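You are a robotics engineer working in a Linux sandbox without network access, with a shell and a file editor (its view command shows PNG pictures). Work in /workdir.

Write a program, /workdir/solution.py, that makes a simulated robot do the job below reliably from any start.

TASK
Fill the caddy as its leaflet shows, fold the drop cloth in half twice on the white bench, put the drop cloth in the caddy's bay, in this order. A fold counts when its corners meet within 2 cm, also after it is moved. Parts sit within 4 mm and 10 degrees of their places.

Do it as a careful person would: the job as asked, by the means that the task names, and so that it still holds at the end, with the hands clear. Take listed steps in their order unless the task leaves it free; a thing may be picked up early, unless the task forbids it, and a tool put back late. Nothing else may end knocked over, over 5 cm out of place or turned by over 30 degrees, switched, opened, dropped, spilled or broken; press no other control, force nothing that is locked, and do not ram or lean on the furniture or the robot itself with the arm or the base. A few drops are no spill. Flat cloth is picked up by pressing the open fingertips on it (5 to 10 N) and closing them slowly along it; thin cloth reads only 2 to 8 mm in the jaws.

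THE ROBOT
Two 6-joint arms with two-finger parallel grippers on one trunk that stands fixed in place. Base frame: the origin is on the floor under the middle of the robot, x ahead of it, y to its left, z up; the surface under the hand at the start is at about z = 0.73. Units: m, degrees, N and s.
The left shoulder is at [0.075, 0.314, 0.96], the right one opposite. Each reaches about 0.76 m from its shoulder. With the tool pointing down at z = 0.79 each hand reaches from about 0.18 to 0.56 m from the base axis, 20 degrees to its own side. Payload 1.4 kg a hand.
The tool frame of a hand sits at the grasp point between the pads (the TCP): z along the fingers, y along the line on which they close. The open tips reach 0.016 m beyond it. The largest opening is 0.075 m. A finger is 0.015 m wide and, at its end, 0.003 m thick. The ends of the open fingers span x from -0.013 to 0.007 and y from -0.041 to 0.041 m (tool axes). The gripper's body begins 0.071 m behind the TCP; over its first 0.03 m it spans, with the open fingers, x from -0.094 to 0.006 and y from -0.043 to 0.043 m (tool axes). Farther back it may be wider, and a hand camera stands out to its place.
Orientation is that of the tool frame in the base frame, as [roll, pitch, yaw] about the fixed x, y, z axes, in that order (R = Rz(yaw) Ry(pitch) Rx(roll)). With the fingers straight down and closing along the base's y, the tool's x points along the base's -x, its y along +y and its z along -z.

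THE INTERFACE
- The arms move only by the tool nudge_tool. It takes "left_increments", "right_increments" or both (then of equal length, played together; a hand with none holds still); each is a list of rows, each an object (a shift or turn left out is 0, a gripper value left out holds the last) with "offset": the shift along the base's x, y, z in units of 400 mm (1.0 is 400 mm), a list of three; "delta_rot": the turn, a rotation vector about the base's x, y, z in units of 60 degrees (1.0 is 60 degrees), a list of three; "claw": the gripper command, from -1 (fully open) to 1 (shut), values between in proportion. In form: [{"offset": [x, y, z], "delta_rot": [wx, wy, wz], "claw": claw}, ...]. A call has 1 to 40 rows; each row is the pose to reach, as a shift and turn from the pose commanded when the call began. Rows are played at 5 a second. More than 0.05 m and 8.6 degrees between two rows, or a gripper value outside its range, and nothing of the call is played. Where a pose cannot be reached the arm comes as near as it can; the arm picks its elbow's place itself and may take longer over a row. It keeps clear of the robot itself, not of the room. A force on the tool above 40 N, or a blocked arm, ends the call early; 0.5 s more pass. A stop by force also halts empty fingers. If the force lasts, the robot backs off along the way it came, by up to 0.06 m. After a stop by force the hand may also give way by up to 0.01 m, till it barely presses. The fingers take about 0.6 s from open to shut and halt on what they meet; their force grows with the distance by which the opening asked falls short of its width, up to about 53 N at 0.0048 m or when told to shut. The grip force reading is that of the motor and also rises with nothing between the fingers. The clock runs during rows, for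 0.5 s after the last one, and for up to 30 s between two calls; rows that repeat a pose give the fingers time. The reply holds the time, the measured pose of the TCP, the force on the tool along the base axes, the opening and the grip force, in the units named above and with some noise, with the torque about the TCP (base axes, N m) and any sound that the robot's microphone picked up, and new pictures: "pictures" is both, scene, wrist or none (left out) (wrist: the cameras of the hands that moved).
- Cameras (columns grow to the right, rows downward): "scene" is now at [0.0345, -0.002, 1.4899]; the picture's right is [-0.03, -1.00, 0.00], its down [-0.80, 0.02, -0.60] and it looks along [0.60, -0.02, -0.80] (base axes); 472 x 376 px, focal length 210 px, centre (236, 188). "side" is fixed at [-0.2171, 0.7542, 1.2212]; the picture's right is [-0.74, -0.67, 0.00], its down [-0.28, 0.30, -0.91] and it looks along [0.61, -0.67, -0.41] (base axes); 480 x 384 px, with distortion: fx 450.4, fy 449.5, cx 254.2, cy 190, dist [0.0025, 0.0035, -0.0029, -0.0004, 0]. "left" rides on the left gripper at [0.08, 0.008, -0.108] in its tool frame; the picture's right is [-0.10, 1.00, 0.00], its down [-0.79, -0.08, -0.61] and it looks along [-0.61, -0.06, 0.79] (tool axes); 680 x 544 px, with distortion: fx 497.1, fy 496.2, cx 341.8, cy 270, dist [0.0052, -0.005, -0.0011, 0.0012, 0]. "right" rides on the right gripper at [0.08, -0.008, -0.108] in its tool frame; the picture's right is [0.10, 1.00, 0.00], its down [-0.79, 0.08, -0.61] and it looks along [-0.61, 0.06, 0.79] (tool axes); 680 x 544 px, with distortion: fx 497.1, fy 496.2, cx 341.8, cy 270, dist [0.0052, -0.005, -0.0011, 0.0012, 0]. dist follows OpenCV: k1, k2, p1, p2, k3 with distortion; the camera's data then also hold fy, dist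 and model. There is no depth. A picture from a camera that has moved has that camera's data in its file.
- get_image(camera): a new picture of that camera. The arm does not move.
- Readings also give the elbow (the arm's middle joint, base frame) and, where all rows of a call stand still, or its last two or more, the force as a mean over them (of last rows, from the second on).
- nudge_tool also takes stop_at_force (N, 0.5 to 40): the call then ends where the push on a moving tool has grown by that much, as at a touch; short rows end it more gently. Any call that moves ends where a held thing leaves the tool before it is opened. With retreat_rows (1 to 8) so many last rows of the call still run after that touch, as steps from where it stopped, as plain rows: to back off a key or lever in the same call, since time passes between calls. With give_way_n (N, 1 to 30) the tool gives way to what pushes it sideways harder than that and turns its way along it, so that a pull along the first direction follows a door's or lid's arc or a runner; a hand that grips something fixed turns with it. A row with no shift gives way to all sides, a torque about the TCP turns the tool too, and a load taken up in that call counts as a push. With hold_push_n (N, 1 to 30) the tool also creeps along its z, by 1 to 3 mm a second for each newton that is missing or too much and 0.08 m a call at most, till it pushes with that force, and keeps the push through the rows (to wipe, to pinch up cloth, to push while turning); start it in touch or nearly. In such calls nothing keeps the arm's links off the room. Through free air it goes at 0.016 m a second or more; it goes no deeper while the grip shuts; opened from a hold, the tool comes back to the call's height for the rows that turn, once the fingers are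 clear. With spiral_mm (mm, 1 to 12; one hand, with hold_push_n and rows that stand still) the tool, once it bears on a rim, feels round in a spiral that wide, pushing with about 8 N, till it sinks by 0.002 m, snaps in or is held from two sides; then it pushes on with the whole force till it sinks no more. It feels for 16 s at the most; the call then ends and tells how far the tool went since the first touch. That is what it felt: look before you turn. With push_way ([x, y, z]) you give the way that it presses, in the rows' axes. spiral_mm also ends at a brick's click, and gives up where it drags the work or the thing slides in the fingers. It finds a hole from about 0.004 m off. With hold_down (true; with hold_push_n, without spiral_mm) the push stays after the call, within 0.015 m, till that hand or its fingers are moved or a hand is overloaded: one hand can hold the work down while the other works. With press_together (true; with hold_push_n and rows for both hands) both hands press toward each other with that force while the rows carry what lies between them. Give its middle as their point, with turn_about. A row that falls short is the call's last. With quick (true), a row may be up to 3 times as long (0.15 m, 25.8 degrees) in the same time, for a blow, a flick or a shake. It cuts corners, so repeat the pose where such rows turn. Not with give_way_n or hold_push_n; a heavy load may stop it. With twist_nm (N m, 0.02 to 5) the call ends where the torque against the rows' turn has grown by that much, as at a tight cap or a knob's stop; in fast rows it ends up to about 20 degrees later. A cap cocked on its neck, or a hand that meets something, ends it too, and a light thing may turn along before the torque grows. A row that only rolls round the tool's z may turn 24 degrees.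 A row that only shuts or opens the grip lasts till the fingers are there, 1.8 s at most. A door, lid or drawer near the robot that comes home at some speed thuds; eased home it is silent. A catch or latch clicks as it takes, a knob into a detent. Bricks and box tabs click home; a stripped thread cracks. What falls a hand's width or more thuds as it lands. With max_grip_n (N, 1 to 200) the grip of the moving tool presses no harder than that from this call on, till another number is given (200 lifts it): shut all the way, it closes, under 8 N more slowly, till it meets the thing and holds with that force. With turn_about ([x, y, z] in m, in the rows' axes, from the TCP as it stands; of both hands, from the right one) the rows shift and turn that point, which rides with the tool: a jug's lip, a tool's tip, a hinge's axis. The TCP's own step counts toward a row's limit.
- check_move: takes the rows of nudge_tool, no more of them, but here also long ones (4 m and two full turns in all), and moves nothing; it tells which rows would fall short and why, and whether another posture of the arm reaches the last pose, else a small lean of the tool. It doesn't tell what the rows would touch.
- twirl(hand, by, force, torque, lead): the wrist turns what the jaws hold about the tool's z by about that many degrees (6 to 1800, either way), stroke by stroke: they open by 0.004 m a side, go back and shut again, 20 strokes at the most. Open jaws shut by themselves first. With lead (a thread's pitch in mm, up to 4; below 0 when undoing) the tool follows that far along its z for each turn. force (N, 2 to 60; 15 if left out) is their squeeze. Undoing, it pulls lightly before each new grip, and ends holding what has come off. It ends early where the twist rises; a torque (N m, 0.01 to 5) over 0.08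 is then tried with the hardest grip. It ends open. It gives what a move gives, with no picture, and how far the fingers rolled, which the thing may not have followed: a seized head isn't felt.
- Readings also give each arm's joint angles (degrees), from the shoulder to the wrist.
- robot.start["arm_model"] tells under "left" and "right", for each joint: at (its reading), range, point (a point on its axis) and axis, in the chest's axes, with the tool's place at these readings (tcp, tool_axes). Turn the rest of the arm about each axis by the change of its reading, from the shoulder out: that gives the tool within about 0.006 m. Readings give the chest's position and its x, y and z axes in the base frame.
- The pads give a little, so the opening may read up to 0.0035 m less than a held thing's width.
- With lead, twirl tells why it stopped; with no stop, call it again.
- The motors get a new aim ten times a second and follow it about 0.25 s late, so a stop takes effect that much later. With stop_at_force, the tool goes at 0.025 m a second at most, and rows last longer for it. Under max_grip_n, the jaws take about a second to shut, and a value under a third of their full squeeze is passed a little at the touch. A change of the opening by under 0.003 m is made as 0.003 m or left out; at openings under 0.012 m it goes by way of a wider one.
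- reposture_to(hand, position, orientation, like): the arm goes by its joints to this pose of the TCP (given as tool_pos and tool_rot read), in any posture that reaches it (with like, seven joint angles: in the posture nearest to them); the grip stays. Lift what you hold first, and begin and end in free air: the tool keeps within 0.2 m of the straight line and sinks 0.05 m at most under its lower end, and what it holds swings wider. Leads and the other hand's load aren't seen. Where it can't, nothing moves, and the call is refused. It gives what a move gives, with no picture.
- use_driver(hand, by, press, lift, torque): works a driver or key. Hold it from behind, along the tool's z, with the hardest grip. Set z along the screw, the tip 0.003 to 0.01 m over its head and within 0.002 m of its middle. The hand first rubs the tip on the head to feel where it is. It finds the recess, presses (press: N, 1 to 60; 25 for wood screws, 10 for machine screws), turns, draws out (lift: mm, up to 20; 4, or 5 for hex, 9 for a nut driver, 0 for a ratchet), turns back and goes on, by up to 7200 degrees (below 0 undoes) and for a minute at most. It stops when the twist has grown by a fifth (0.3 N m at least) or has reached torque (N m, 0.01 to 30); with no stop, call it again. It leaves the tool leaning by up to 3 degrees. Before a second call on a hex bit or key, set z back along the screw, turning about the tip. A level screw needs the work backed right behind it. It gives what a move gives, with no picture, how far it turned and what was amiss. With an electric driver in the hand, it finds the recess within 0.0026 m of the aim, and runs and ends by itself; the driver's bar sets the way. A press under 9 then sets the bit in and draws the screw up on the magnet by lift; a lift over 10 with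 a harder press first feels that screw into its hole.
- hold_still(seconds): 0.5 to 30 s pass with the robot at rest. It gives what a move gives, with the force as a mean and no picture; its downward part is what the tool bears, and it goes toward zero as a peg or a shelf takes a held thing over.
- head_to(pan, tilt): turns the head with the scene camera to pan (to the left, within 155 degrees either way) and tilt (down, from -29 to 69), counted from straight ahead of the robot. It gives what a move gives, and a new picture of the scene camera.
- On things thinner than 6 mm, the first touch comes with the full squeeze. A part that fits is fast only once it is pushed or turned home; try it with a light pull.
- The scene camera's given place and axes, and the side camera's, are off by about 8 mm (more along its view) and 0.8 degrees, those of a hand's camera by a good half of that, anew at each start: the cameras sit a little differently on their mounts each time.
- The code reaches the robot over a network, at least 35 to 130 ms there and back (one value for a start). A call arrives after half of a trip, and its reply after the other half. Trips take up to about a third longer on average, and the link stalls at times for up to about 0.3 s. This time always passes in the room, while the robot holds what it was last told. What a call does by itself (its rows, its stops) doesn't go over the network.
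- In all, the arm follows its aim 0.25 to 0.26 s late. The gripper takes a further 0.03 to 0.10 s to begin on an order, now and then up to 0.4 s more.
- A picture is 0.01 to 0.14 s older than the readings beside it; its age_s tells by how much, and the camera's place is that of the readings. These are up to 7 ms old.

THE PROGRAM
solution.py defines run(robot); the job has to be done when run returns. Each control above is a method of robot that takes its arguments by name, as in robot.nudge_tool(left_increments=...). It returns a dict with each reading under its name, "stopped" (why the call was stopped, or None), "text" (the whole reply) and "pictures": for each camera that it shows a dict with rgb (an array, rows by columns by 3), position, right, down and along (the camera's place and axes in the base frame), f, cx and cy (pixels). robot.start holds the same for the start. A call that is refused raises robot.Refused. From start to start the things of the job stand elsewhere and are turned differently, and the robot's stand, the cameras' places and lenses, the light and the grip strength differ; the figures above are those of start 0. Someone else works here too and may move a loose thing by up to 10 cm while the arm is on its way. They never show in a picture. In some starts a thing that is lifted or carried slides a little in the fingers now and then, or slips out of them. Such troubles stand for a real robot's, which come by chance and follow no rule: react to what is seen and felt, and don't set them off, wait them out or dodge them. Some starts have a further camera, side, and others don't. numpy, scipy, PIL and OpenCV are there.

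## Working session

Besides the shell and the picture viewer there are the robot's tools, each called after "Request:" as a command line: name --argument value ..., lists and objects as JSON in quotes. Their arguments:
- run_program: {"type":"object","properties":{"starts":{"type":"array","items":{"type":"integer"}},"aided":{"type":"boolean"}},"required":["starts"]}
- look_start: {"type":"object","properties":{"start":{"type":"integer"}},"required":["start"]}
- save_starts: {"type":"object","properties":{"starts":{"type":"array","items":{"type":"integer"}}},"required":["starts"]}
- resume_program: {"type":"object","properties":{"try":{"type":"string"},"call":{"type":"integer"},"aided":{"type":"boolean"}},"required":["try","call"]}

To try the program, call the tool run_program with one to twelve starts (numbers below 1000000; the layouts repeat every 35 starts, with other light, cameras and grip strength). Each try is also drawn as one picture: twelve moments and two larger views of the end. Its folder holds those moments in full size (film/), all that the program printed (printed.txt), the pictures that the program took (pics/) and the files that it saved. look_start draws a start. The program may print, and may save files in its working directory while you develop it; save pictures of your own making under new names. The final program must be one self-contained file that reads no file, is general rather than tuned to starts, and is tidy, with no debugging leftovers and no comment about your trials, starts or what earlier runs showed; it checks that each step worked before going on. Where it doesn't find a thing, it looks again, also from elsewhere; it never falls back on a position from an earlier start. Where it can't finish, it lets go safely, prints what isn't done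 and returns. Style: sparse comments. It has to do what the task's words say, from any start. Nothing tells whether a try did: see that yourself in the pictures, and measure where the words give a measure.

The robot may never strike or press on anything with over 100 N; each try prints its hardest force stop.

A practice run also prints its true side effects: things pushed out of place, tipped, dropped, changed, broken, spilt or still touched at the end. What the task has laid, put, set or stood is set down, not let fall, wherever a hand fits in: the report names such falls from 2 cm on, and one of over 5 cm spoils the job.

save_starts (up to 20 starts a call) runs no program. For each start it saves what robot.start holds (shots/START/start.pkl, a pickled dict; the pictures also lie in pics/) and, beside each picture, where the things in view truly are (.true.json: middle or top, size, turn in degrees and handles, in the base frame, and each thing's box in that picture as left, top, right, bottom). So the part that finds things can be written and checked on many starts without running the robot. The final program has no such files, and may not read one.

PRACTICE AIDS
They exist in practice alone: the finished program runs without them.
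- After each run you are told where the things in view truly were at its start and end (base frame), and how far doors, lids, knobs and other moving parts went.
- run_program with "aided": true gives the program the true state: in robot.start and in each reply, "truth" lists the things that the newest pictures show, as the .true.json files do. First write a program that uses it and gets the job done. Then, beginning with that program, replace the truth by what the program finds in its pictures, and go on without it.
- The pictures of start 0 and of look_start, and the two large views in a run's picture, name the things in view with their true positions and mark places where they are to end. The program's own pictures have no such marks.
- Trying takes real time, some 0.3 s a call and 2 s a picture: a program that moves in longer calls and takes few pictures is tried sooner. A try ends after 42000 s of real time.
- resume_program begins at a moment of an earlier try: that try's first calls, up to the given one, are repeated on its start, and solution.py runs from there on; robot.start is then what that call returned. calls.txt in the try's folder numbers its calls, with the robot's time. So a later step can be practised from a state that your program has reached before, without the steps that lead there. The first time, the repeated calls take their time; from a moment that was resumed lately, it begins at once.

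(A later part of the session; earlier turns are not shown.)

```bash
cd /workdir; cat dev/xb.py; cat dev/xs.py; cat dev/rec.py; cat src/p_cloth.py; cat mk.sh dev/dc.sh
```

```text
if 'Fake' not in globals(): Fake = int
def setup(robot):
    w = fresh_state(Worker, Recorder(robot)); oc = np.array(w.robot.truth['drop cloth']['own_corners'])
    true = Sheet([*oc.mean(0)[:2], bearing(oc[3] + oc[2] - oc[0] - oc[1])]); sh = Sheet(w.world.sheet.place)
    w.mine = lambda p: sh.world(true.local(np.array(p)))
    for c in PAINTS:
        t = w.robot.truth.get(c + ' paint pot')
        if t and not isinstance(robot, Fake): w.world.parts[c] = Part(c, w.mine(t['centre']) - [0, 0, .022])
    return w
def show(w, tag, cams=('scene',)):
    c, top, op = corners_now(w, cams); log('   CLOTH', tag, w.robot.n, 't %.0f' % w.reply['time'], c.round(3).tolist(), top, op); return w.mine(c)
def plan(w, tips, wishes, *a, most=.014, **k):
    t = time.time(); poses, lack = fit_attitudes(w.world, tips, wishes, *a, **k)
    dev = lambda R, wish: (lambda d: '%d/%d' % (np.degrees(wrap(d[0])), np.degrees(norm(d[1:]))))(attitude_of(R) - wish)
    log('   GAPS %.3f' % lack, ' | '.join(' '.join(dev(R[i], wishes[arm][i]) for i in ((-1,) if len(R) < 10 else (3, 6, 9, -1))) for arm, (p, R) in poses.items()))
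    if lack > most: raise Trouble('lack')
    return poses
class Nip:
    def __init__(s, a, point, heading, opening, lean, inward=None, tilt=0):
        radial = bearing(point - a.base); s.a, s.point, s.opening, s.slide, s.roll = a, point, opening, np.zeros(3), 0
        s.heading = radial + wrap(heading - radial); s.wish = attitude(s.heading, radians(lean))
        if inward is not None:
            t = radians(tilt); s.slide = opening / 2 * (inward * (2 - cos(t)) - UP * sin(t)); s.roll = np.sign(inward @ level(heading + pi / 2)) * sin(t); s.wish[1:] += t * inward[:2]
def pinch(w, nips, force=6, rows=6, least=0):
    arms = [n.a for n in nips]
    poses = plan(w, {n.a: n.point - np.outer([1, 0], n.slide) for n in nips}, {n.a: [n.wish] * 2 for n in nips}, [3, .5, .5], .04, {n.a: n.roll for n in nips})
    for n in nips: n.pose = tip_pose(n.point - n.slide, attitude_of(poses[n.a][1][1]))
    at = lambda dz, out=0: {n.a: n.a.raised(n.pose[0] + out * n.a.side * NORTH, n.pose[1], n.pose[0][2] + dz) for n in nips}
    if max(norm(a.pose()[0] - p) for a, (p, R) in at(0).items()) > .07: w.travel(at(.05, .03 * (len(nips) - 1)), openings={n.a: n.opening for n in nips})
    w.reach(at(.015), tries=1, openings={n.a: n.opening for n in nips}); w.reach(at(.006), .0015, speed=.25, pictures='wrist'); note(w, 'over', *arms)
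    log('   goal', [n.pose[0] for n in nips], [round(n.opening, 4) for n in nips])
    q0 = {a: a.aim - a.q for a in arms}
    w.move({a: a.line([(p - .004 * UP, R)]) for a, (p, R) in at(0).items()}, .15, free=False); note(w, 'touched', *arms)
    for attempt in range(3):
        goal = {a: push_aim(a, -force * UP) for a in arms}; left = {n.a: min(1, n.a.width / n.opening) for n in nips}
        w.send({a: list(np.linspace(a.aim, goal[a], 4)[1:]) for a in arms}, {a: min(a.width, n.opening) for a, n in zip(arms, nips)}); note(w, 'pressed', *arms)
        dq = {n.a: n.a.joints(n.a.pose()[0] + n.slide * left[n.a], n.a.pose()[1]) - n.a.q for n in nips}; k = max(2, round(rows * max(left.values()))); t = np.arange(1, k + 1) / k
        ok = w.send({a: list(goal[a] + np.outer(t, dq[a])) for a in arms}, {n.a: n.opening * left[n.a] * (1 - t) for n in nips}); note(w, 'closed', *arms)
        if ok: break
    if arms[-1].width < least:
        show(w, 'thin', (arms[-1].name,)); w.send({a: [a.aim] * rows for a in arms}, {n.a: n.opening * np.arange(1, rows + 1) / rows for n in nips}); w.send({a: list(np.linspace(a.aim, a.q + a.lag[:, 0], 3)) for a in arms})
        w.move({a: a.line([at(.02)[a]]) for a in arms}, .4, pictures='wrist'); show(w, 'undone'); return False
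    if ok: w.send({a: list(np.linspace(a.aim, a.q + a.lag[:, 0], 3)) for a in arms}, pictures='wrist')
    note(w, 'eased', *arms); return True
def tip_now(a): p, R = a.pose(); return p + R @ [.001, 0, .0145]
def drape(w, arms, hang, goal, way, spin, back=20, stretch=0, floor=BENCH, high=0, lead=.05, drag=.015, vary=False, keep=()):
    tips = np.array([tip_now(a) for a in arms]); mid = tips.mean(0); offs = (tips - mid) * [1, 1, 0]; offs += unit(offs) * stretch / 2
    begin = goal - way * (hang + drag + .5 * lead); top = max(floor + hang + .024, high); bent = at_height(begin + way * lead, floor + hang - .018); end = at_height(goal, floor + .009)
    keys = [(at_height(mid, z), 0) for z in (mid[2], BENCH + .25 * hang, BENCH + .65 * hang, BENCH + hang + .024)]
    keys += [(at_height(mid + t * (begin - mid), top), t) for t in (.33, .66, 1)] + [(at_height(begin, floor + hang + .012), 1)]
    keys += [(bent + t * (end - bent), 1) for t in (0, .25, .5, .75, 1)]
    way_of = {a: np.array([c + about(UP, spin * t) @ off for c, t in keys]) for a, off in zip(arms, offs)}; wishes = {}
    for a in arms:
        now = attitude_of(a.pose()[1]); now[0] = bearing(tip_now(a) - a.base) + wrap(now[0] - bearing(tip_now(a) - a.base))
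        wishes[a] = np.array([[now[0] + spin * t, *((about(UP, spin * t) @ [*now[1:], 0])[:2] - radians(back) * way[:2] * np.clip((k - 8) / 4, 0, 1))] for k, (c, t) in enumerate(keys)])
    weights = np.full((len(keys), 3), .4); weights[:, 0] = .8; weights[0] = 10; weights[6:9] = 1.2, .8, .8
    poses = plan(w, way_of, wishes, weights, 0.); first = 1
    for last, speed in ((4, .5), (7, .5), (9, .25), (13, .4)):
        if last == 7 and vary:
            for more in (.008, -.008, 0):
                w.move({a: a.line([(p[3] + more / 2 * unit(off), R[3])]) for (a, (p, R)), off in zip(poses.items(), offs)}, .3); note(w, 'arc 5', *arms); show(w, 'arc', ('side',))
        w.move({a: a.line(list(zip(p[first:last], R[first:last]))) for a, (p, R) in poses.items()}, speed, rest=2 * (last == 7), pictures='both' if last != 9 else 'scene'); note(w, 'arc %d' % last, *arms); first = last
        show(w, 'arc', ('side',) if last != 13 else ('scene',))
        if last == 4 and min(a.width for a in arms) < .0007: raise Trouble('lost')
    arms = [a for a in arms if a not in keep]; w.grip({a: .024 for a in arms}, 2)
    out = {a: (a.pose()[0] - .025 * a.pose()[1][:, 2] + .012 * way, a.pose()[1]) for a in arms}
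    w.move({a: a.line([a.raised(*pose, pose[0][2] + dz) for dz in (.001, .05)]) for a, pose in out.items()}, .4, pictures='wrist')
def room(w):
    b = w.world.board.world([[x, y, 0] for x in (-.075, .075) for y in (-.145, .145)]); c = w.world.caddy.world([[x, y, 0] for x in (-.105, .105) for y in (-.188, .188)])
    return c[:, 1].max(), b[:, 1].min()
THETA = float(os.environ.get('THETA', 52)); CX = float(os.environ.get('CX', .405))
def fold1(w, size, drag):
    sh = w.world.sheet; hx, hy = Sheet.HALF; ex, ey = sh.frame[1].T[:2]; w.park(*w.arms); low, high = room(w)
    C = np.array([max(CX, sh.place[0] - .075), np.clip(0, low + .18, high - .18), BENCH]); m = w.mirror = -1 if C[1] > 0 else 1; way = level(m * radians(THETA)); spin = m * radians(THETA) - sh.place[2]
    pinch(w, [Nip(a, sh.world([0, a.side * (hy - .016), .001]), bearing(-a.side * ey), size, 15) for a in w.arms]); show(w, 'pinched')
    drape(w, w.arms, hx - .014, C + way * .085, way, spin, 35, lead=.04, drag=drag)
    c = show(w, 'FOLD1', ('side', 'scene')); log('   FOLD1 errors', size, [np.round([(p - q) @ way, (p - q) @ np.cross(UP, way), p[2] - q[2]], 3) for p, q in ((c[0], c[3]), (c[1], c[2]))], 'centre off', ((c.mean(0) + .1 * way - C) @ np.c_[way, np.cross(UP, way)]).round(3))
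    if isinstance(w.robot, Fake): c = np.array([C - .1 * way + s * hy * np.cross(UP, way) for s in (1, -1, -1, 1)]) + .003 * UP
    if max(norm(c[0] - c[3]), norm(c[1] - c[2])) > .045: raise Trouble('fold 1 too bad')
    return c
def rel(c, way): return ((c - c.mean(0)) @ np.c_[way, np.cross(UP, way), UP] * 1000).round().astype(int).tolist()
def spread(c): return round(1000 * max(norm(p - q) for p in c for q in c))
def say(w, tag, way, cams=('side',)):
    c = show(w, tag, cams if 'side' in w.robot.start['pictures'] else ('scene',)); log('   >>', tag, spread(c), str(rel(c, way)).replace(' ', ''), 'z %d' % (1000 * (c[:, 2].min() - BENCH))); return c
def heading_now(a): now = attitude_of(a.pose()[1]); radial = bearing(tip_now(a) - a.base); now[0] = radial + wrap(now[0] - radial); return now
def follow(w, a, tips, wishes, stages, firm=()):
    tips = np.array([tip_now(a)] + tips); wishes = np.array([heading_now(a)] + wishes); weights = np.full((len(tips), 3), .5); weights[:, 0] = 1; weights[0] = 10
    for k in firm: weights[k] = 2, 1, 1
    p, R = plan(w, {a: tips}, {a: wishes}, weights, 0.)[a]; first = 1
    for last, speed, tag in stages:
        w.move({a: a.line(list(zip(p[first:last + 1], R[first:last + 1])))}, speed, rest=3 * (tag == 'hang'), pictures='wrist' if tag in ('hang', 'laid') else 'none'); first = last + 1; note(w, tag, a); yield tag
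exec(open('/workdir/dev/xb.py').read())
exec('ints = ' + open('/workdir/dev/x14.py').read().split('ints = ')[1].split('def first')[0])
exec('def hem' + open('/workdir/dev/x14.py').read().split('def hem')[1].split('def let_go')[0])
exec('def lay_plan' + open('/workdir/dev/x14.py').read().split('def lay_plan')[1].split('F = [')[0])
W, HALF = .294, .197
class Site:
    def __init__(s, K, angle): s.K, s.angle = np.asarray(K), np.asarray(angle); s.e, s.n = level(s.angle), level(s.angle + pi / 2)
    def __getitem__(s, i): return Site(s.K[i], s.angle[i])
    def at(s, x, y, z=0): return s.K + x * s.e + y * s.n + z * UP
    def attitude(s, heading, lean, towards): return np.concatenate([(s.angle + radians(heading))[..., None], radians(lean) * level(s.angle + radians(towards))[..., :2]], -1)
    def local(s, p): return (p - s.K) @ np.c_[s.e, s.n, UP]
def want(world, arm, tips, attitudes, width=.04):
    p, R = tip_pose(tips, attitudes); q = arm.joints(p, R); spheres = hand_spheres(width); spheres = spheres[spheres[:, 2] < -.01]; c, r = arm_spheres(arm.chain(q), width)
    return np.maximum(0, np.max([.1 * (.14 - margins(q).min(-1)), .014 - trunk_clearance(arm, spheres, p, R), .016 - world.clearance(spheres, p, R), .012 - (world.distance(c[:, 8:]) - r[8:]).min(-1)], 0))
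def ground(world, s, length):
    g = np.array([s.at(x, y) for x in np.linspace(-.01, length + .01, 12) for y in np.linspace(-.01, .21, 9)]); bench, _, board, caddy = world.regions(g)
    return 6 * board.mean(0) + 100 * np.maximum(0, world.sheet.place[0] - .235 - g[..., 0].min(0)) + 100 * np.maximum(0, .012 - world.distance(g + .03 * UP).min(0)) + 20 * caddy.mean(0)
def sites(xs, ys, angles):
    x, y, a = (v.ravel() for v in np.meshgrid(xs, ys, radians(angles))); return Site(np.c_[x, y, 0 * x + BENCH], a)
def face_cost(w, s, toward, options):
    costs = []
    for off, lean in options:
        u = (off if toward == 90 else 90 - off); at = (lambda a, b, z: s.at(b, a, z)) if toward == 90 else s.at; att = s.attitude(u - (90 if toward == 90 else 75), lean, u)
        costs.append(250 * np.max([want(w.world, w.right, at(*p), att, .055) for p in ((.03, .04, .026), (.13, .05, .026), (.12, .012, .034))], 0) + abs(off - 22) / 60 + (50 - lean) / 30)
    return np.min(costs, 0), np.argmin(costs, 0)
FACES = [(off, lean) for off in (-10, 10, 25, 40) for lean in (50, 40)]
def site1(w):
    s = sites(np.arange(.38, .51, .02), np.arange(-.22, .06, .015), np.arange(40, 91, 10)); world = w.world; g = ground(world, s, W); keep = g < g.min() + 2; s, g = s[keep], g[keep]
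    f, k = face_cost(w, s, 90, FACES)
    lacks = [want(world, w.left, s.at(.02, .17), s.attitude(195, 10, 180)), want(world, w.right, s.at(.016, .185, .01), s.attitude(0, 20, -80)), want(world, w.left, s.at(.278, .185, .01), s.attitude(185, 20, -100)),
             want(world, w.right, s.at(.016, -.05, .2), s.attitude(0, 15, -45)), want(world, w.left, s.at(.278, -.05, .2), s.attitude(185, 20, -100))]
    cost = g + f + 100 * np.sum(lacks, 0) + .3 * np.abs(s.angle - radians(68)); i = cost.argmin()
    log('   SITE 1', s.K[i][:2], '%.0f' % np.degrees(s.angle[i]), FACES[k[i]], 'g %.2f f %.2f' % (g[i], f[i]), ints([l[i] for l in lacks])); return s[i], FACES[k[i]]
def site2(w):
    s = sites(np.arange(.30, .45, .015), np.arange(-.18, .1, .015), np.arange(0, 51, 7.5)); world = w.world; g = ground(world, s, W / 2); keep = g < g.min() + 2; s, g = s[keep], g[keep]
    f, k = face_cost(w, s, 0, FACES)
    lacks = [want(world, w.right, s.at(.022, .025, .008), s.attitude(-80, 45, 20), .02), want(world, w.left, s.at(.025, .165, .012), s.attitude(210, 15, -90), .02), want(world, w.left, s.at(.125, .035), s.attitude(-90, 12, -80)),
             want(world, w.right, s.at(-.015, .025, .3), s.attitude(-90, 25, 40), 0.), want(world, w.left, s.at(-.015, .165, .3), s.attitude(210, 15, -90), 0.)]
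    cost = g + f + 100 * np.sum(lacks, 0) + .5 * np.abs(s.angle - radians(25)); i = cost.argmin()
    log('   SITE 2', s.K[i][:2], '%.0f' % np.degrees(s.angle[i]), FACES[k[i]], 'g %.2f f %.2f' % (g[i], f[i]), ints([l[i] for l in lacks])); return s[i], FACES[k[i]]


# ---- development harness (not part of the final program)
import os, pickle, time, traceback
np.set_printoptions(precision=4, suppress=True, linewidth=170)
START = int(os.getcwd().split('start')[-1]) if 'start' in os.getcwd() else -1
_LOG = None; LIMIT = 1e9
def log(*a):
    global _LOG
    if _LOG is None: _LOG = open('log.txt', 'w') if START >= 0 else __import__('sys').stdout
    print(*a, file=_LOG, flush=True)
class Recorder:
    def __init__(s, robot):
        s._r = robot; s.start = robot.start; s.Refused = robot.Refused; s.n = 0
        s.f = open('calls.pkl', 'wb'); s._dump('start', {}, robot.start); s.truth = {}; s._truth(robot.start)
    def _truth(s, r):
        t = r.get('truth') or []
        if isinstance(t, dict): t = t.get('things', [])
        if t: s.fresh = t
        for x in t: s.truth[x['name']] = x
    def _dump(s, name, k, r):
        r = dict(r)
        if r.get('pictures'): r['pictures'] = {c: {**p, 'rgb': cv2.imencode('.png', np.asarray(p['rgb']), [cv2.IMWRITE_PNG_COMPRESSION, 1])[1]} for c, p in r['pictures'].items()}
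        pickle.dump((name, k, r), s.f); s.f.flush()
    def __getattr__(s, name):
        def call(**k):
            r = getattr(s._r, name)(**k); s.n += 1; s._dump(name, k, r); s._truth(r)
            if r.get('time', 0) > LIMIT: raise TimeoutError
            return r
        return call
def state_of(w):
    return dict(arms=[{k: v for k, v in a.__dict__.items()} for a in w.arms], marks=[m.place for m in (w.world.caddy, w.world.board, w.world.sheet)],
                parts={k: (p.foot, p.axis) for k, p in w.world.parts.items()}, done=w.world.done)
def dump_state(w, name='state'):
    pickle.dump(state_of(w), open(f'{name}.pkl', 'wb')); log('state', name, 'after call', w.robot.n)
def load_state(cls, robot, path):
    d = pickle.load(open(path, 'rb')); w = cls.__new__(cls); w.robot = robot; w.reply = robot.start; w.sightings = []
    w.left, w.right = w.arms = Arm.__new__(Arm), Arm.__new__(Arm)
    for a, s in zip(w.arms, d['arms']): a.__dict__.update({'tilt': np.array([-.002 * s['side'], .015, 0]), 'attempt': None, 'failures': [], 'shyness': 0, **s})
    w.world = World(*(k(p) for k, p in zip((Caddy, Board, Sheet), d['marks'])), w.arms)
    w.world.parts = {k: Part(k, *v) for k, v in d['parts'].items()}; w.world.done = d['done']
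    return w
def corners_now(w, cams=('scene', 'side')):
    for c in cams:
        try: w.robot.get_image(camera=c)
        except Exception: pass
    t = w.robot.truth.get('drop cloth', {}); return np.array(t.get('own_corners', np.zeros((4, 3)))), t.get('top_z'), t.get('lies_open')
def note(w, tag, *arms):
    for a in arms or w.arms:
        p, R = a.pose(); log(w.robot.n, tag, a.name, 'p', p, 'pitch %.1f' % np.degrees(np.arccos(-R[2, 2])), 'F', a.force, 'w %.4f g %.1f' % (a.width, w.reply[a.name + '_grip_force']), 'stop', w.reply['stopped'])
STIFF = np.array([80, 80, 80, 10, 10, 10.])
def push_aim(a, F):
    p, R, o, ax = forward(a.base, a.q + a.offsets); tau = np.cross(ax, p + R[:, 2] * .014 - o) @ F
    return a.q + a.lag[:, 0] + tau / STIFF + a.lag[:, 1] * np.clip(tau / STIFF / a.lag[:, 1], -1, 1)
def fresh_state(cls, robot):
    w = load_state(cls, robot, f'/workdir/states/s{START}.pkl')
    for a in w.arms:
        a.read(robot.start); a.forget_aim(); a.opening = OPEN; a.lag[:, 1] = radians([0.25, 1.1, 0.8, 0.6, 0.7, 0.7])
    if type(robot).__name__ == 'Fake': robot.arms = {a.name: a for a in w.arms}
    return w


# ------------------------------------------------------------------- cloth

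def attitude(heading, lean, towards=None):
    """A hand's heading, and the level vector by which its fingers lean."""
    return np.r_[heading, lean * level(heading if towards is None else towards)[:2]]


def attitude_of(R):
    lean = np.arccos(-R[2, 2]) * unit(R[:2, 2])
    return np.r_[bearing(-turn([-lean[1], lean[0], 0]) @ R[:, 0]), lean]


def tip_pose(tips, attitudes):
    """Tool poses whose fingertips rest on these points."""
    heading, x, y = np.moveaxis(attitudes, -1, 0)
    R = turn(np.stack([y, -x, 0 * x], -1)) @ hand_frame(heading, 0)
    return tips - R @ [0.001, 0, 0.0145] + UP * 0.0055 * np.abs(R[..., 2, :1]), R


def fit_attitudes(world, tips, wishes, weights, width, rolls=None):
    """Hand attitudes along the ways of the fingertips, as near to the wishes as reach and room allow.

    With rolls, the closing lines keep these slopes. Gives the poses and the worst shortfall in metres.
    """
    arms, wish = list(tips), np.array(list(wishes.values()))
    spheres = hand_spheres(width)
    spheres = spheres[spheres[:, 2] < -0.01]

    def shortfalls(attitudes):
        poses = {arm: tip_pose(tips[arm], a) for arm, a in zip(arms, attitudes)}
        postures = {arm: arm.joints(*pose) for arm, pose in poses.items()}
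        lacks = [0.025 - arms_gap(postures, width)] if len(arms) > 1 else []
        for arm, (p, R) in poses.items():
            lacks += [*(0.1 * (0.16 - margins(postures[arm]))).T, 0.016 - trunk_clearance(arm, spheres, p, R),
                      0.018 - world.clearance(spheres, p, R)]
        return np.maximum(lacks, 0), poses

    def residuals(x):
        attitudes = wish + (x - 10).reshape(wish.shape)
        lacks, poses = shortfalls(attitudes)
        slopes = [30 * (poses[arm][1][:, 2, 1] - roll) for arm, roll in (rolls or {}).items()]
        bends = 2 * np.diff(attitudes - wish, axis=1, prepend=(attitudes - wish)[:, :1])
        return np.vstack([150 * lacks, *slopes, *((attitudes - wish) * weights).mT, *bends.mT]).T.ravel()

    x = np.full(wish.size, 10.0)
    count = wish.shape[1]
    near = np.eye(count) + np.eye(count, k=-1)
    pattern = np.tile(np.kron(near, np.ones((len(residuals(x)) // count, 3))), len(arms))
    x = least_squares(residuals, x, jac_sparsity=pattern, bounds=(8.9, 11.1), diff_step=1e-3, max_nfev=40, ftol=1e-3).x
    lacks, poses = shortfalls(wish + (x - 10).reshape(wish.shape))
    if lacks.max() > 0.004: log('   GAPS which', np.unravel_index(lacks.argmax(), lacks.shape), lacks.shape)  #D
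    return poses, lacks.max()
#!/bin/bash
# mk.sh driver : src + dev harness + experiment driver -> solution.py
cat /workdir/src/*.py /workdir/dev/rec.py /workdir/dev/$1.py > /workdir/solution.py && python -m py_compile /workdir/solution.py
#!/bin/bash
# dc.sh driver : dry run of a cloth driver on ten starts
cd /workdir; export OMP_NUM_THREADS=1
timeout 550 python dev/dryc.py $1 ${A:-1 2 3 5 7} > /tmp/a.txt 2>&1 & timeout 550 python dev/dryc.py $1 ${B:-8 12 13 15 16} > /tmp/b.txt 2>&1; wait
cat /tmp/a.txt /tmp/b.txt | grep -v "GAPS \(pair \)\?0.00[0-3]" | grep -v '^ *File\|^ *[~^]\|^Trace\|^$' | grep -v 'GAPS lay\|GAPS which\|GAPS sidle 0.0[2-9]\|GAPS sidle 0.[1-9]' | tr -s ' ' | tr '\n' ';' | sed 's/--/\n--/g; s/GAPS //g'
```

```bash
cd /workdir; cat src/a_base.py src/b_arm.py
```

```text
"""Fill the paint caddy, fold the drop cloth twice and lay it in the caddy's bay."""
from contextlib import contextmanager, suppress
from copy import copy
from functools import cache, reduce
from itertools import chain
from typing import NamedTuple

import cv2
import numpy as np
from numpy import cos, pi, radians, sin
from numpy.linalg import norm
from scipy import ndimage
from scipy.optimize import least_squares
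from scipy.spatial.transform import Rotation

BENCH = 0.73
EAST, NORTH, UP = np.eye(3)
OPEN = 0.075


class Trouble(Exception):
    """A step could not be done."""


class Blocked(Trouble):
    """The arm did not get where it was sent."""


class Dropped(Exception):
    """What the hand held is gone."""


# ---------------------------------------------------------------- geometry

def turn(vector):
    return Rotation.from_rotvec(vector).as_matrix()


def turn_of(matrix):
    return Rotation.from_matrix(matrix).as_rotvec()


def about(axis, angle):
    angle = np.asarray(angle)[..., None, None]
    cross = np.cross(np.eye(3), axis)
    return np.eye(3) + sin(angle) * cross + (1 - cos(angle)) * (cross @ cross)


def unit(v):
    return v / np.maximum(norm(v, axis=-1, keepdims=True), 1e-12)


def level(angle):
    """Horizontal unit vectors."""
    return np.stack([cos(angle), sin(angle), np.zeros_like(angle)], -1)


def bearing(v):
    return np.arctan2(v[..., 1], v[..., 0])


def wrap(angle):
    return (angle + pi) % (2 * pi) - pi


def at_height(point, z):
    return np.array([point[0], point[1], z])


def frame_along(axis, side):
    x = unit(np.cross(side, axis))
    return np.c_[x, np.cross(axis, x), axis]


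def hand_frame(heading, pitch):
    """Fingers down, then leaning forward by pitch towards heading."""
    return about(UP, heading) @ about(NORTH, pi - pitch)


# -------------------------------------------------------------- kinematics

SHOULDER, UPPER_ARM, FOREARM, WRIST = np.array([[0.02, 0, 0.96], [0, 0, 0.264], [0.245, 0, 0.06], [0.074, 0, 0]])
TOOL_OFFSET = np.array([0.044, 0, 0.1663])
TOOL_AT_ZERO = about(NORTH, pi / 2)
JOINT_LOW = radians([-140, -88, -72, -88, -88, -118])
JOINT_HIGH = radians([140, 118, 85, 88, 88, 118])


def forward(base, q):
    """TCP, tool axes, and a point and an axis for each joint; for one or many postures."""
    q = np.moveaxis(q, -1, 0)
    swing = about(UP, q[0])
    upper, fore, wrist = (swing @ about(NORTH, angle) for angle in np.cumsum(q[1:4], 0))
    R = wrist @ about(UP, q[4]) @ about(EAST, q[5]) @ TOOL_AT_ZERO
    zero = np.zeros_like(R[..., 0])
    points = base + np.cumsum([zero, swing @ SHOULDER, upper @ UPPER_ARM, fore @ FOREARM, wrist @ WRIST, zero], 0)
    axes = np.array([swing[..., 2], swing[..., 1], swing[..., 1], swing[..., 1], wrist[..., 2], R[..., 2]])
    return points[5] + R @ TOOL_OFFSET, R, points, axes


def inverse(base, p, R):
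    """Joint angles for one or many tool poses; the elbow bends past its limit where the arm is too short."""
    centre = p - R @ TOOL_OFFSET - base
    swing = bearing(centre)
    M = about(UP, -swing) @ R @ TOOL_AT_ZERO.T
    dip = np.arctan2(-M[..., 2, 0], M[..., 0, 0])
    r = np.hypot(centre[..., 0], centre[..., 1]) - SHOULDER[0] - WRIST[0] * cos(dip)
    z = centre[..., 2] - SHOULDER[2] + WRIST[0] * sin(dip)
    upper, fore = norm(UPPER_ARM), norm(FOREARM)
    stretch = (r * r + z * z - upper ** 2 - fore ** 2) / (2 * upper * fore)
    bend = np.arccos(np.clip(stretch, -1, 1)) - np.sqrt(np.maximum(stretch - 1, 0))
    lift = np.arctan2(r, z) - np.arctan2(fore * sin(bend), upper + fore * cos(bend))
    elbow = bend - np.arctan2(FOREARM[0], FOREARM[2])
    return np.stack([swing, lift, elbow, dip - lift - elbow, np.arcsin(np.clip(M[..., 1, 0], -1, 1)),
                     np.arctan2(-M[..., 1, 2], M[..., 1, 1])], -1)


def margins(q):
    return np.minimum(q - JOINT_LOW, JOINT_HIGH - q)


class Arm:
    """One arm: its calibration, and commands that lead each joint by its friction lag."""

    def __init__(self, name, start):
        self.name = name
        self.side = 1 if name == 'left' else -1
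        self.base = np.array([0.06, 0.3 * self.side, 0])
        self.offsets, self.shift, self.tilt = np.zeros(6), np.zeros(3), np.zeros(3)
        self.read(start)
        self.aim = self.q.copy()
        self.opening = OPEN
        self.lag = np.stack([np.zeros(6), radians([0.25, 1.1, 0.8, 0.6, 0.7, 0.7])], 1)
        self.lag_cov = np.tile(np.diag(radians([0.3, 0.25]) ** 2), (6, 1, 1))
        camera = start['pictures'][name]
        p, R = forward(self.base, self.q)[:2]
        self.eye = R.T @ (camera['position'] - p), R.T @ camera_axes(camera)
        self.attempt, self.failures, self.shyness = None, [], 0

    @contextmanager
    def wary(self):
        """If the step fails, keep away from the pose that was attempted, and from the trunk if the arm was stopped."""
        try:
            yield
        except Trouble as trouble:
            log('TROUBLE', trouble)  #D
            self.failures.append(self.attempt)
            self.shyness += 0.005 * isinstance(trouble, Blocked)

    def take_heart(self):
        self.failures, self.shyness = [], 0

    def read(self, reply):
        R = Rotation.from_euler('xyz', reply[self.name + '_tool_rot'], degrees=True).as_matrix()
        self.q = inverse(self.base, np.array(reply[self.name + '_tool_pos']), R)
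        self.width = reply[self.name + '_width']
        self.force = np.array(reply[self.name + '_contact_force'])

    @property
    def mount(self):
        """The shift and turn by which the whole arm is off."""
        pivot, R = self.base + 0.96 * UP, turn(self.tilt + [0.002 * self.side, -0.015, 0])
        return pivot - R @ pivot + self.shift, R

    def chain(self, q=None):
        """Like forward, but as the arm truly stands."""
        origin, M = self.mount
        p, R, points, axes = forward(self.base, (self.q if q is None else q) + self.offsets)
        return p @ M.T + origin, M @ R, points @ M.T + origin, axes @ M.T

    def pose(self, q=None):
        return self.chain(q)[:2]

    def joints(self, p, R):
        origin, M = self.mount
        return inverse(self.base, (p - origin) @ M, M.T @ R) - self.offsets

    def slack(self, p, R):
        """How far the joints stay from their limits, in radians; negative out of reach."""
        return margins(self.joints(p, R)).min(-1)

    def jacobian(self, point):
        """How a point that rides with the tool moves with each joint."""
        _, _, origins, axes = self.chain()
        return np.cross(axes, point - origins).T

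    def raised(self, p, R, z):
        """The pose lifted to at least that height, and drawn in as far as the reach demands."""
        if z <= p[2]:
            return p, R
        points = at_height(p, z) - np.outer(np.arange(0, 0.15, 0.005), level(bearing(p - self.base)))
        return points[np.argmax(self.slack(points, R) > 0.03)], R

    def line(self, poses, start=None):
        """Joint path along straight lines through the poses."""
        q = self.q if start is None else start
        path, (p0, R0) = [q[None]], self.pose(q)
        for p, R in poses:
            w = turn_of(R @ R0.T)
            t = np.linspace(0, 1, 2 + int(max(norm(p - p0) / 0.01, norm(w) / 0.04)))[1:, None]
            path.append(self.joints(p0 + t * (p - p0), turn(t * w) @ R0))
            p0, R0 = p, R
        return self.checked(np.vstack(path))

    def arc(self, pose, start=None):
        """Joint path that turns all joints evenly."""
        q, goal = self.q if start is None else start, self.joints(*pose)
        return self.checked(np.linspace(q, goal, 2 + int(np.abs(goal - q).max() / 0.03)))

    def checked(self, path):
        if (margins(path[1:]) + [0, 0, 0.2, 0, 0, 0]).min() < -0.07:
            raise Trouble(f'the {self.name} hand cannot reach')
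        return path

    def effort(self, path):
        """Progress along a joint path, in rows at full speed."""
        p, R = forward(self.base, path)[:2]
        shifts, turns = norm(np.diff(p, axis=0), axis=1), norm(turn_of(R[1:] @ R[:-1].mT), axis=1)
        return np.r_[0, np.cumsum(np.maximum(shifts / 0.04, turns / 0.125) + 1e-6)]

    def lead(self, path):
        """Commands that drag the joints along the path."""
        middle, half = self.lag.T
        aims, aim, q = [], self.aim, self.q
        for goal in path:
            moving = np.abs(goal - q) > 0.08 * half + radians(0.02)
            aim = np.where(moving, goal + middle + half * np.sign(goal - q), aim)
            q = np.where(moving, goal, q)
            aims.append(np.clip(aim, JOINT_LOW, JOINT_HIGH))
        return aims

    def learn(self, before, aims):
        """Update each joint's dead band from the lag that is left after a free move."""
        middle, half = self.lag.T
        q, way = before, np.zeros(6)
        for aim in aims:
            dragged = np.clip(q, aim - middle - half, aim - middle + half)
            way = np.where(np.abs(dragged - q) > 1e-4, np.sign(dragged - q), way)
            q = dragged
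        for j in np.flatnonzero(way):
            h = np.array([1, way[j]])
            travel = min(np.abs(self.q - before).max(), 0.5)
            cov = self.lag_cov[j] + np.diag(radians([0.3, 0.15]) ** 2) * (travel + 0.02)
            gain = cov @ h / (h @ cov @ h + radians(0.15) ** 2)
            self.lag[j] += gain * (self.aim[j] - self.q[j] - h @ self.lag[j])
            self.lag_cov[j] = cov - np.outer(gain, h @ cov)
        self.lag[:, 1] = np.clip(self.lag[:, 1], radians(0.1), radians(2))
        self.lag[:, 0] = np.clip(self.lag[:, 0], *(self.aim - self.q + np.outer([-1.2, 1.2], self.lag[:, 1])))

    def forget_aim(self):
        """The robot has reset its command to about where the arm is."""
        self.aim = self.q.copy()
        self.lag[:, 0] = 0
        self.lag_cov[:] = np.diag(radians([0.6, 0.1]) ** 2)


def camera_axes(picture):
    u, _, vt = np.linalg.svd(np.c_[picture['right'], picture['down'], picture['along']])
    return u @ vt


class Body:
    """Plays joint paths on the robot."""

    def __init__(self, robot):
        self.robot = robot
        self.left, self.right = self.arms = Arm('left', robot.start), Arm('right', robot.start)
        self.reply = robot.start

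    def call(self, control, **arguments):
        self.reply = getattr(self.robot, control)(**arguments)
        for arm in self.arms:
            arm.read(self.reply)
        return self.reply

    def send(self, aims, openings=None, **options):
        """One call through the commanded joint angles; steps that are too long are split."""
        poses = {arm: [forward(arm.base, q)[:2] for q in [arm.aim, *aims[arm]]] for arm in aims}
        count = len(next(iter(aims.values())))
        widths = {arm: np.r_[arm.opening, np.broadcast_to((openings or {}).get(arm, arm.opening), count)] for arm in aims}
        rows = {arm: [] for arm in aims}
        for i in range(count):
            steps = {arm: (way[i + 1][0] - way[i][0], turn_of(way[i + 1][1] @ way[i][1].T)) for arm, way in poses.items()}
            parts = 1 + int(max(max(norm(d) / 0.049, norm(w) / 0.147) for d, w in steps.values()))
            for arm, (d, w) in steps.items():
                p, R = poses[arm][i]
                rows[arm] += [(p + t * d, turn(t * w) @ R, widths[arm][i + 1]) for t in np.arange(1, parts + 1) / parts]
        origin = {arm: poses[arm][0] for arm in aims}
        total = len(next(iter(rows.values())))
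        for first in range(0, total, 40):
            arguments = dict(options)
            if first + 40 < total:
                arguments.pop('pictures', None)
            for arm in aims:
                p0, R0 = origin[arm]
                arguments[arm.name + '_increments'] = [
                    {'offset': ((p - p0) / 0.4).tolist(), 'delta_rot': (turn_of(R @ R0.T) * 3 / pi).tolist(),
                     'claw': float(np.clip(1 - 2 * width / OPEN, -1, 1))} for p, R, width in rows[arm][first:first + 40]]
                origin[arm] = rows[arm][first:first + 40][-1][:2]
            reply = self.call('nudge_tool', **arguments)
            short = [arm for arm in aims if reply['stopped'] or f'{arm.name} hand out of reach' in reply['text']]
            for arm in aims:
                arm.aim, arm.opening = aims[arm][-1], widths[arm][-1]
            for arm in short:
                arm.forget_aim()
            if short:
                return False
        return True

    def move(self, paths, speed=1.0, openings=None, free=True, rest=0, **options):
        """Run joint paths together, easing in and out. False if the robot stopped short."""
        efforts = {arm: arm.effort(path) for arm, path in paths.items()}
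        length = max(effort[-1] for effort in efforts.values()) / speed
        pace = [1.0]
        while sum(pace) < length:
            i = np.arange(len(pace) + 1)
            pace = np.minimum(1, np.minimum(0.5 * (i + 1), 0.25 * 2.0 ** i[::-1]))
        t = np.r_[np.cumsum(pace) / sum(pace), np.ones(rest)]
        before = {arm: arm.q for arm in paths}
        aims = {arm: arm.lead(np.stack([np.interp(t * efforts[arm][-1], efforts[arm], joint) for joint in path.T], 1))
                for arm, path in paths.items()}
        done = self.send(aims, openings, **options)
        if done and free:
            for arm in paths:
                arm.learn(before[arm], aims[arm])
        return done

    def reach(self, goals, within=0.002, tries=3, speed=0.5, **options):
        """Straight to the goal poses, then correct what is left."""
        for _ in range(tries):
            if not self.move({arm: arm.line([pose]) for arm, pose in goals.items()}, speed, **options):
                return False
            goals = {arm: (p, R) for arm, (p, R) in goals.items()
                     if norm(arm.pose()[0] - p) > within or norm(turn_of(arm.pose()[1] @ R.T)) > 10 * within}
            if not goals:
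                break
        return True

    def inch(self, arm, *steps, free=True, **options):
        """Turn a few joints by these steps in turn, while their friction holds the others."""
        middle, half = arm.lag.T
        before, q, aims = arm.q, arm.q, []
        for step in steps:
            rows = 2 + int(np.abs(step).max() / 0.015)
            aims += list(q + middle + half * np.sign(step) + np.outer(np.arange(1, rows + 1) / rows, step))
            q = q + step
        done = self.send({arm: aims + aims[-1:]}, **options)
        if done and free:
            arm.learn(before, aims)
        return done

    def ease(self, *arms):
        """Stop pushing, without moving."""
        return self.send({arm: [arm.q + arm.lag[:, 0]] * 2 for arm in arms})

    def grip(self, openings, rows=1, **options):
        """Change the openings evenly over some rows while the arms stand still."""
        ramps = {arm: np.linspace(min(arm.opening, arm.width) if width < arm.width else arm.width, width, rows + 1)[1:]
                 for arm, width in openings.items()}
        return self.send({arm: [arm.aim] * rows for arm in openings}, ramps, **options)
```

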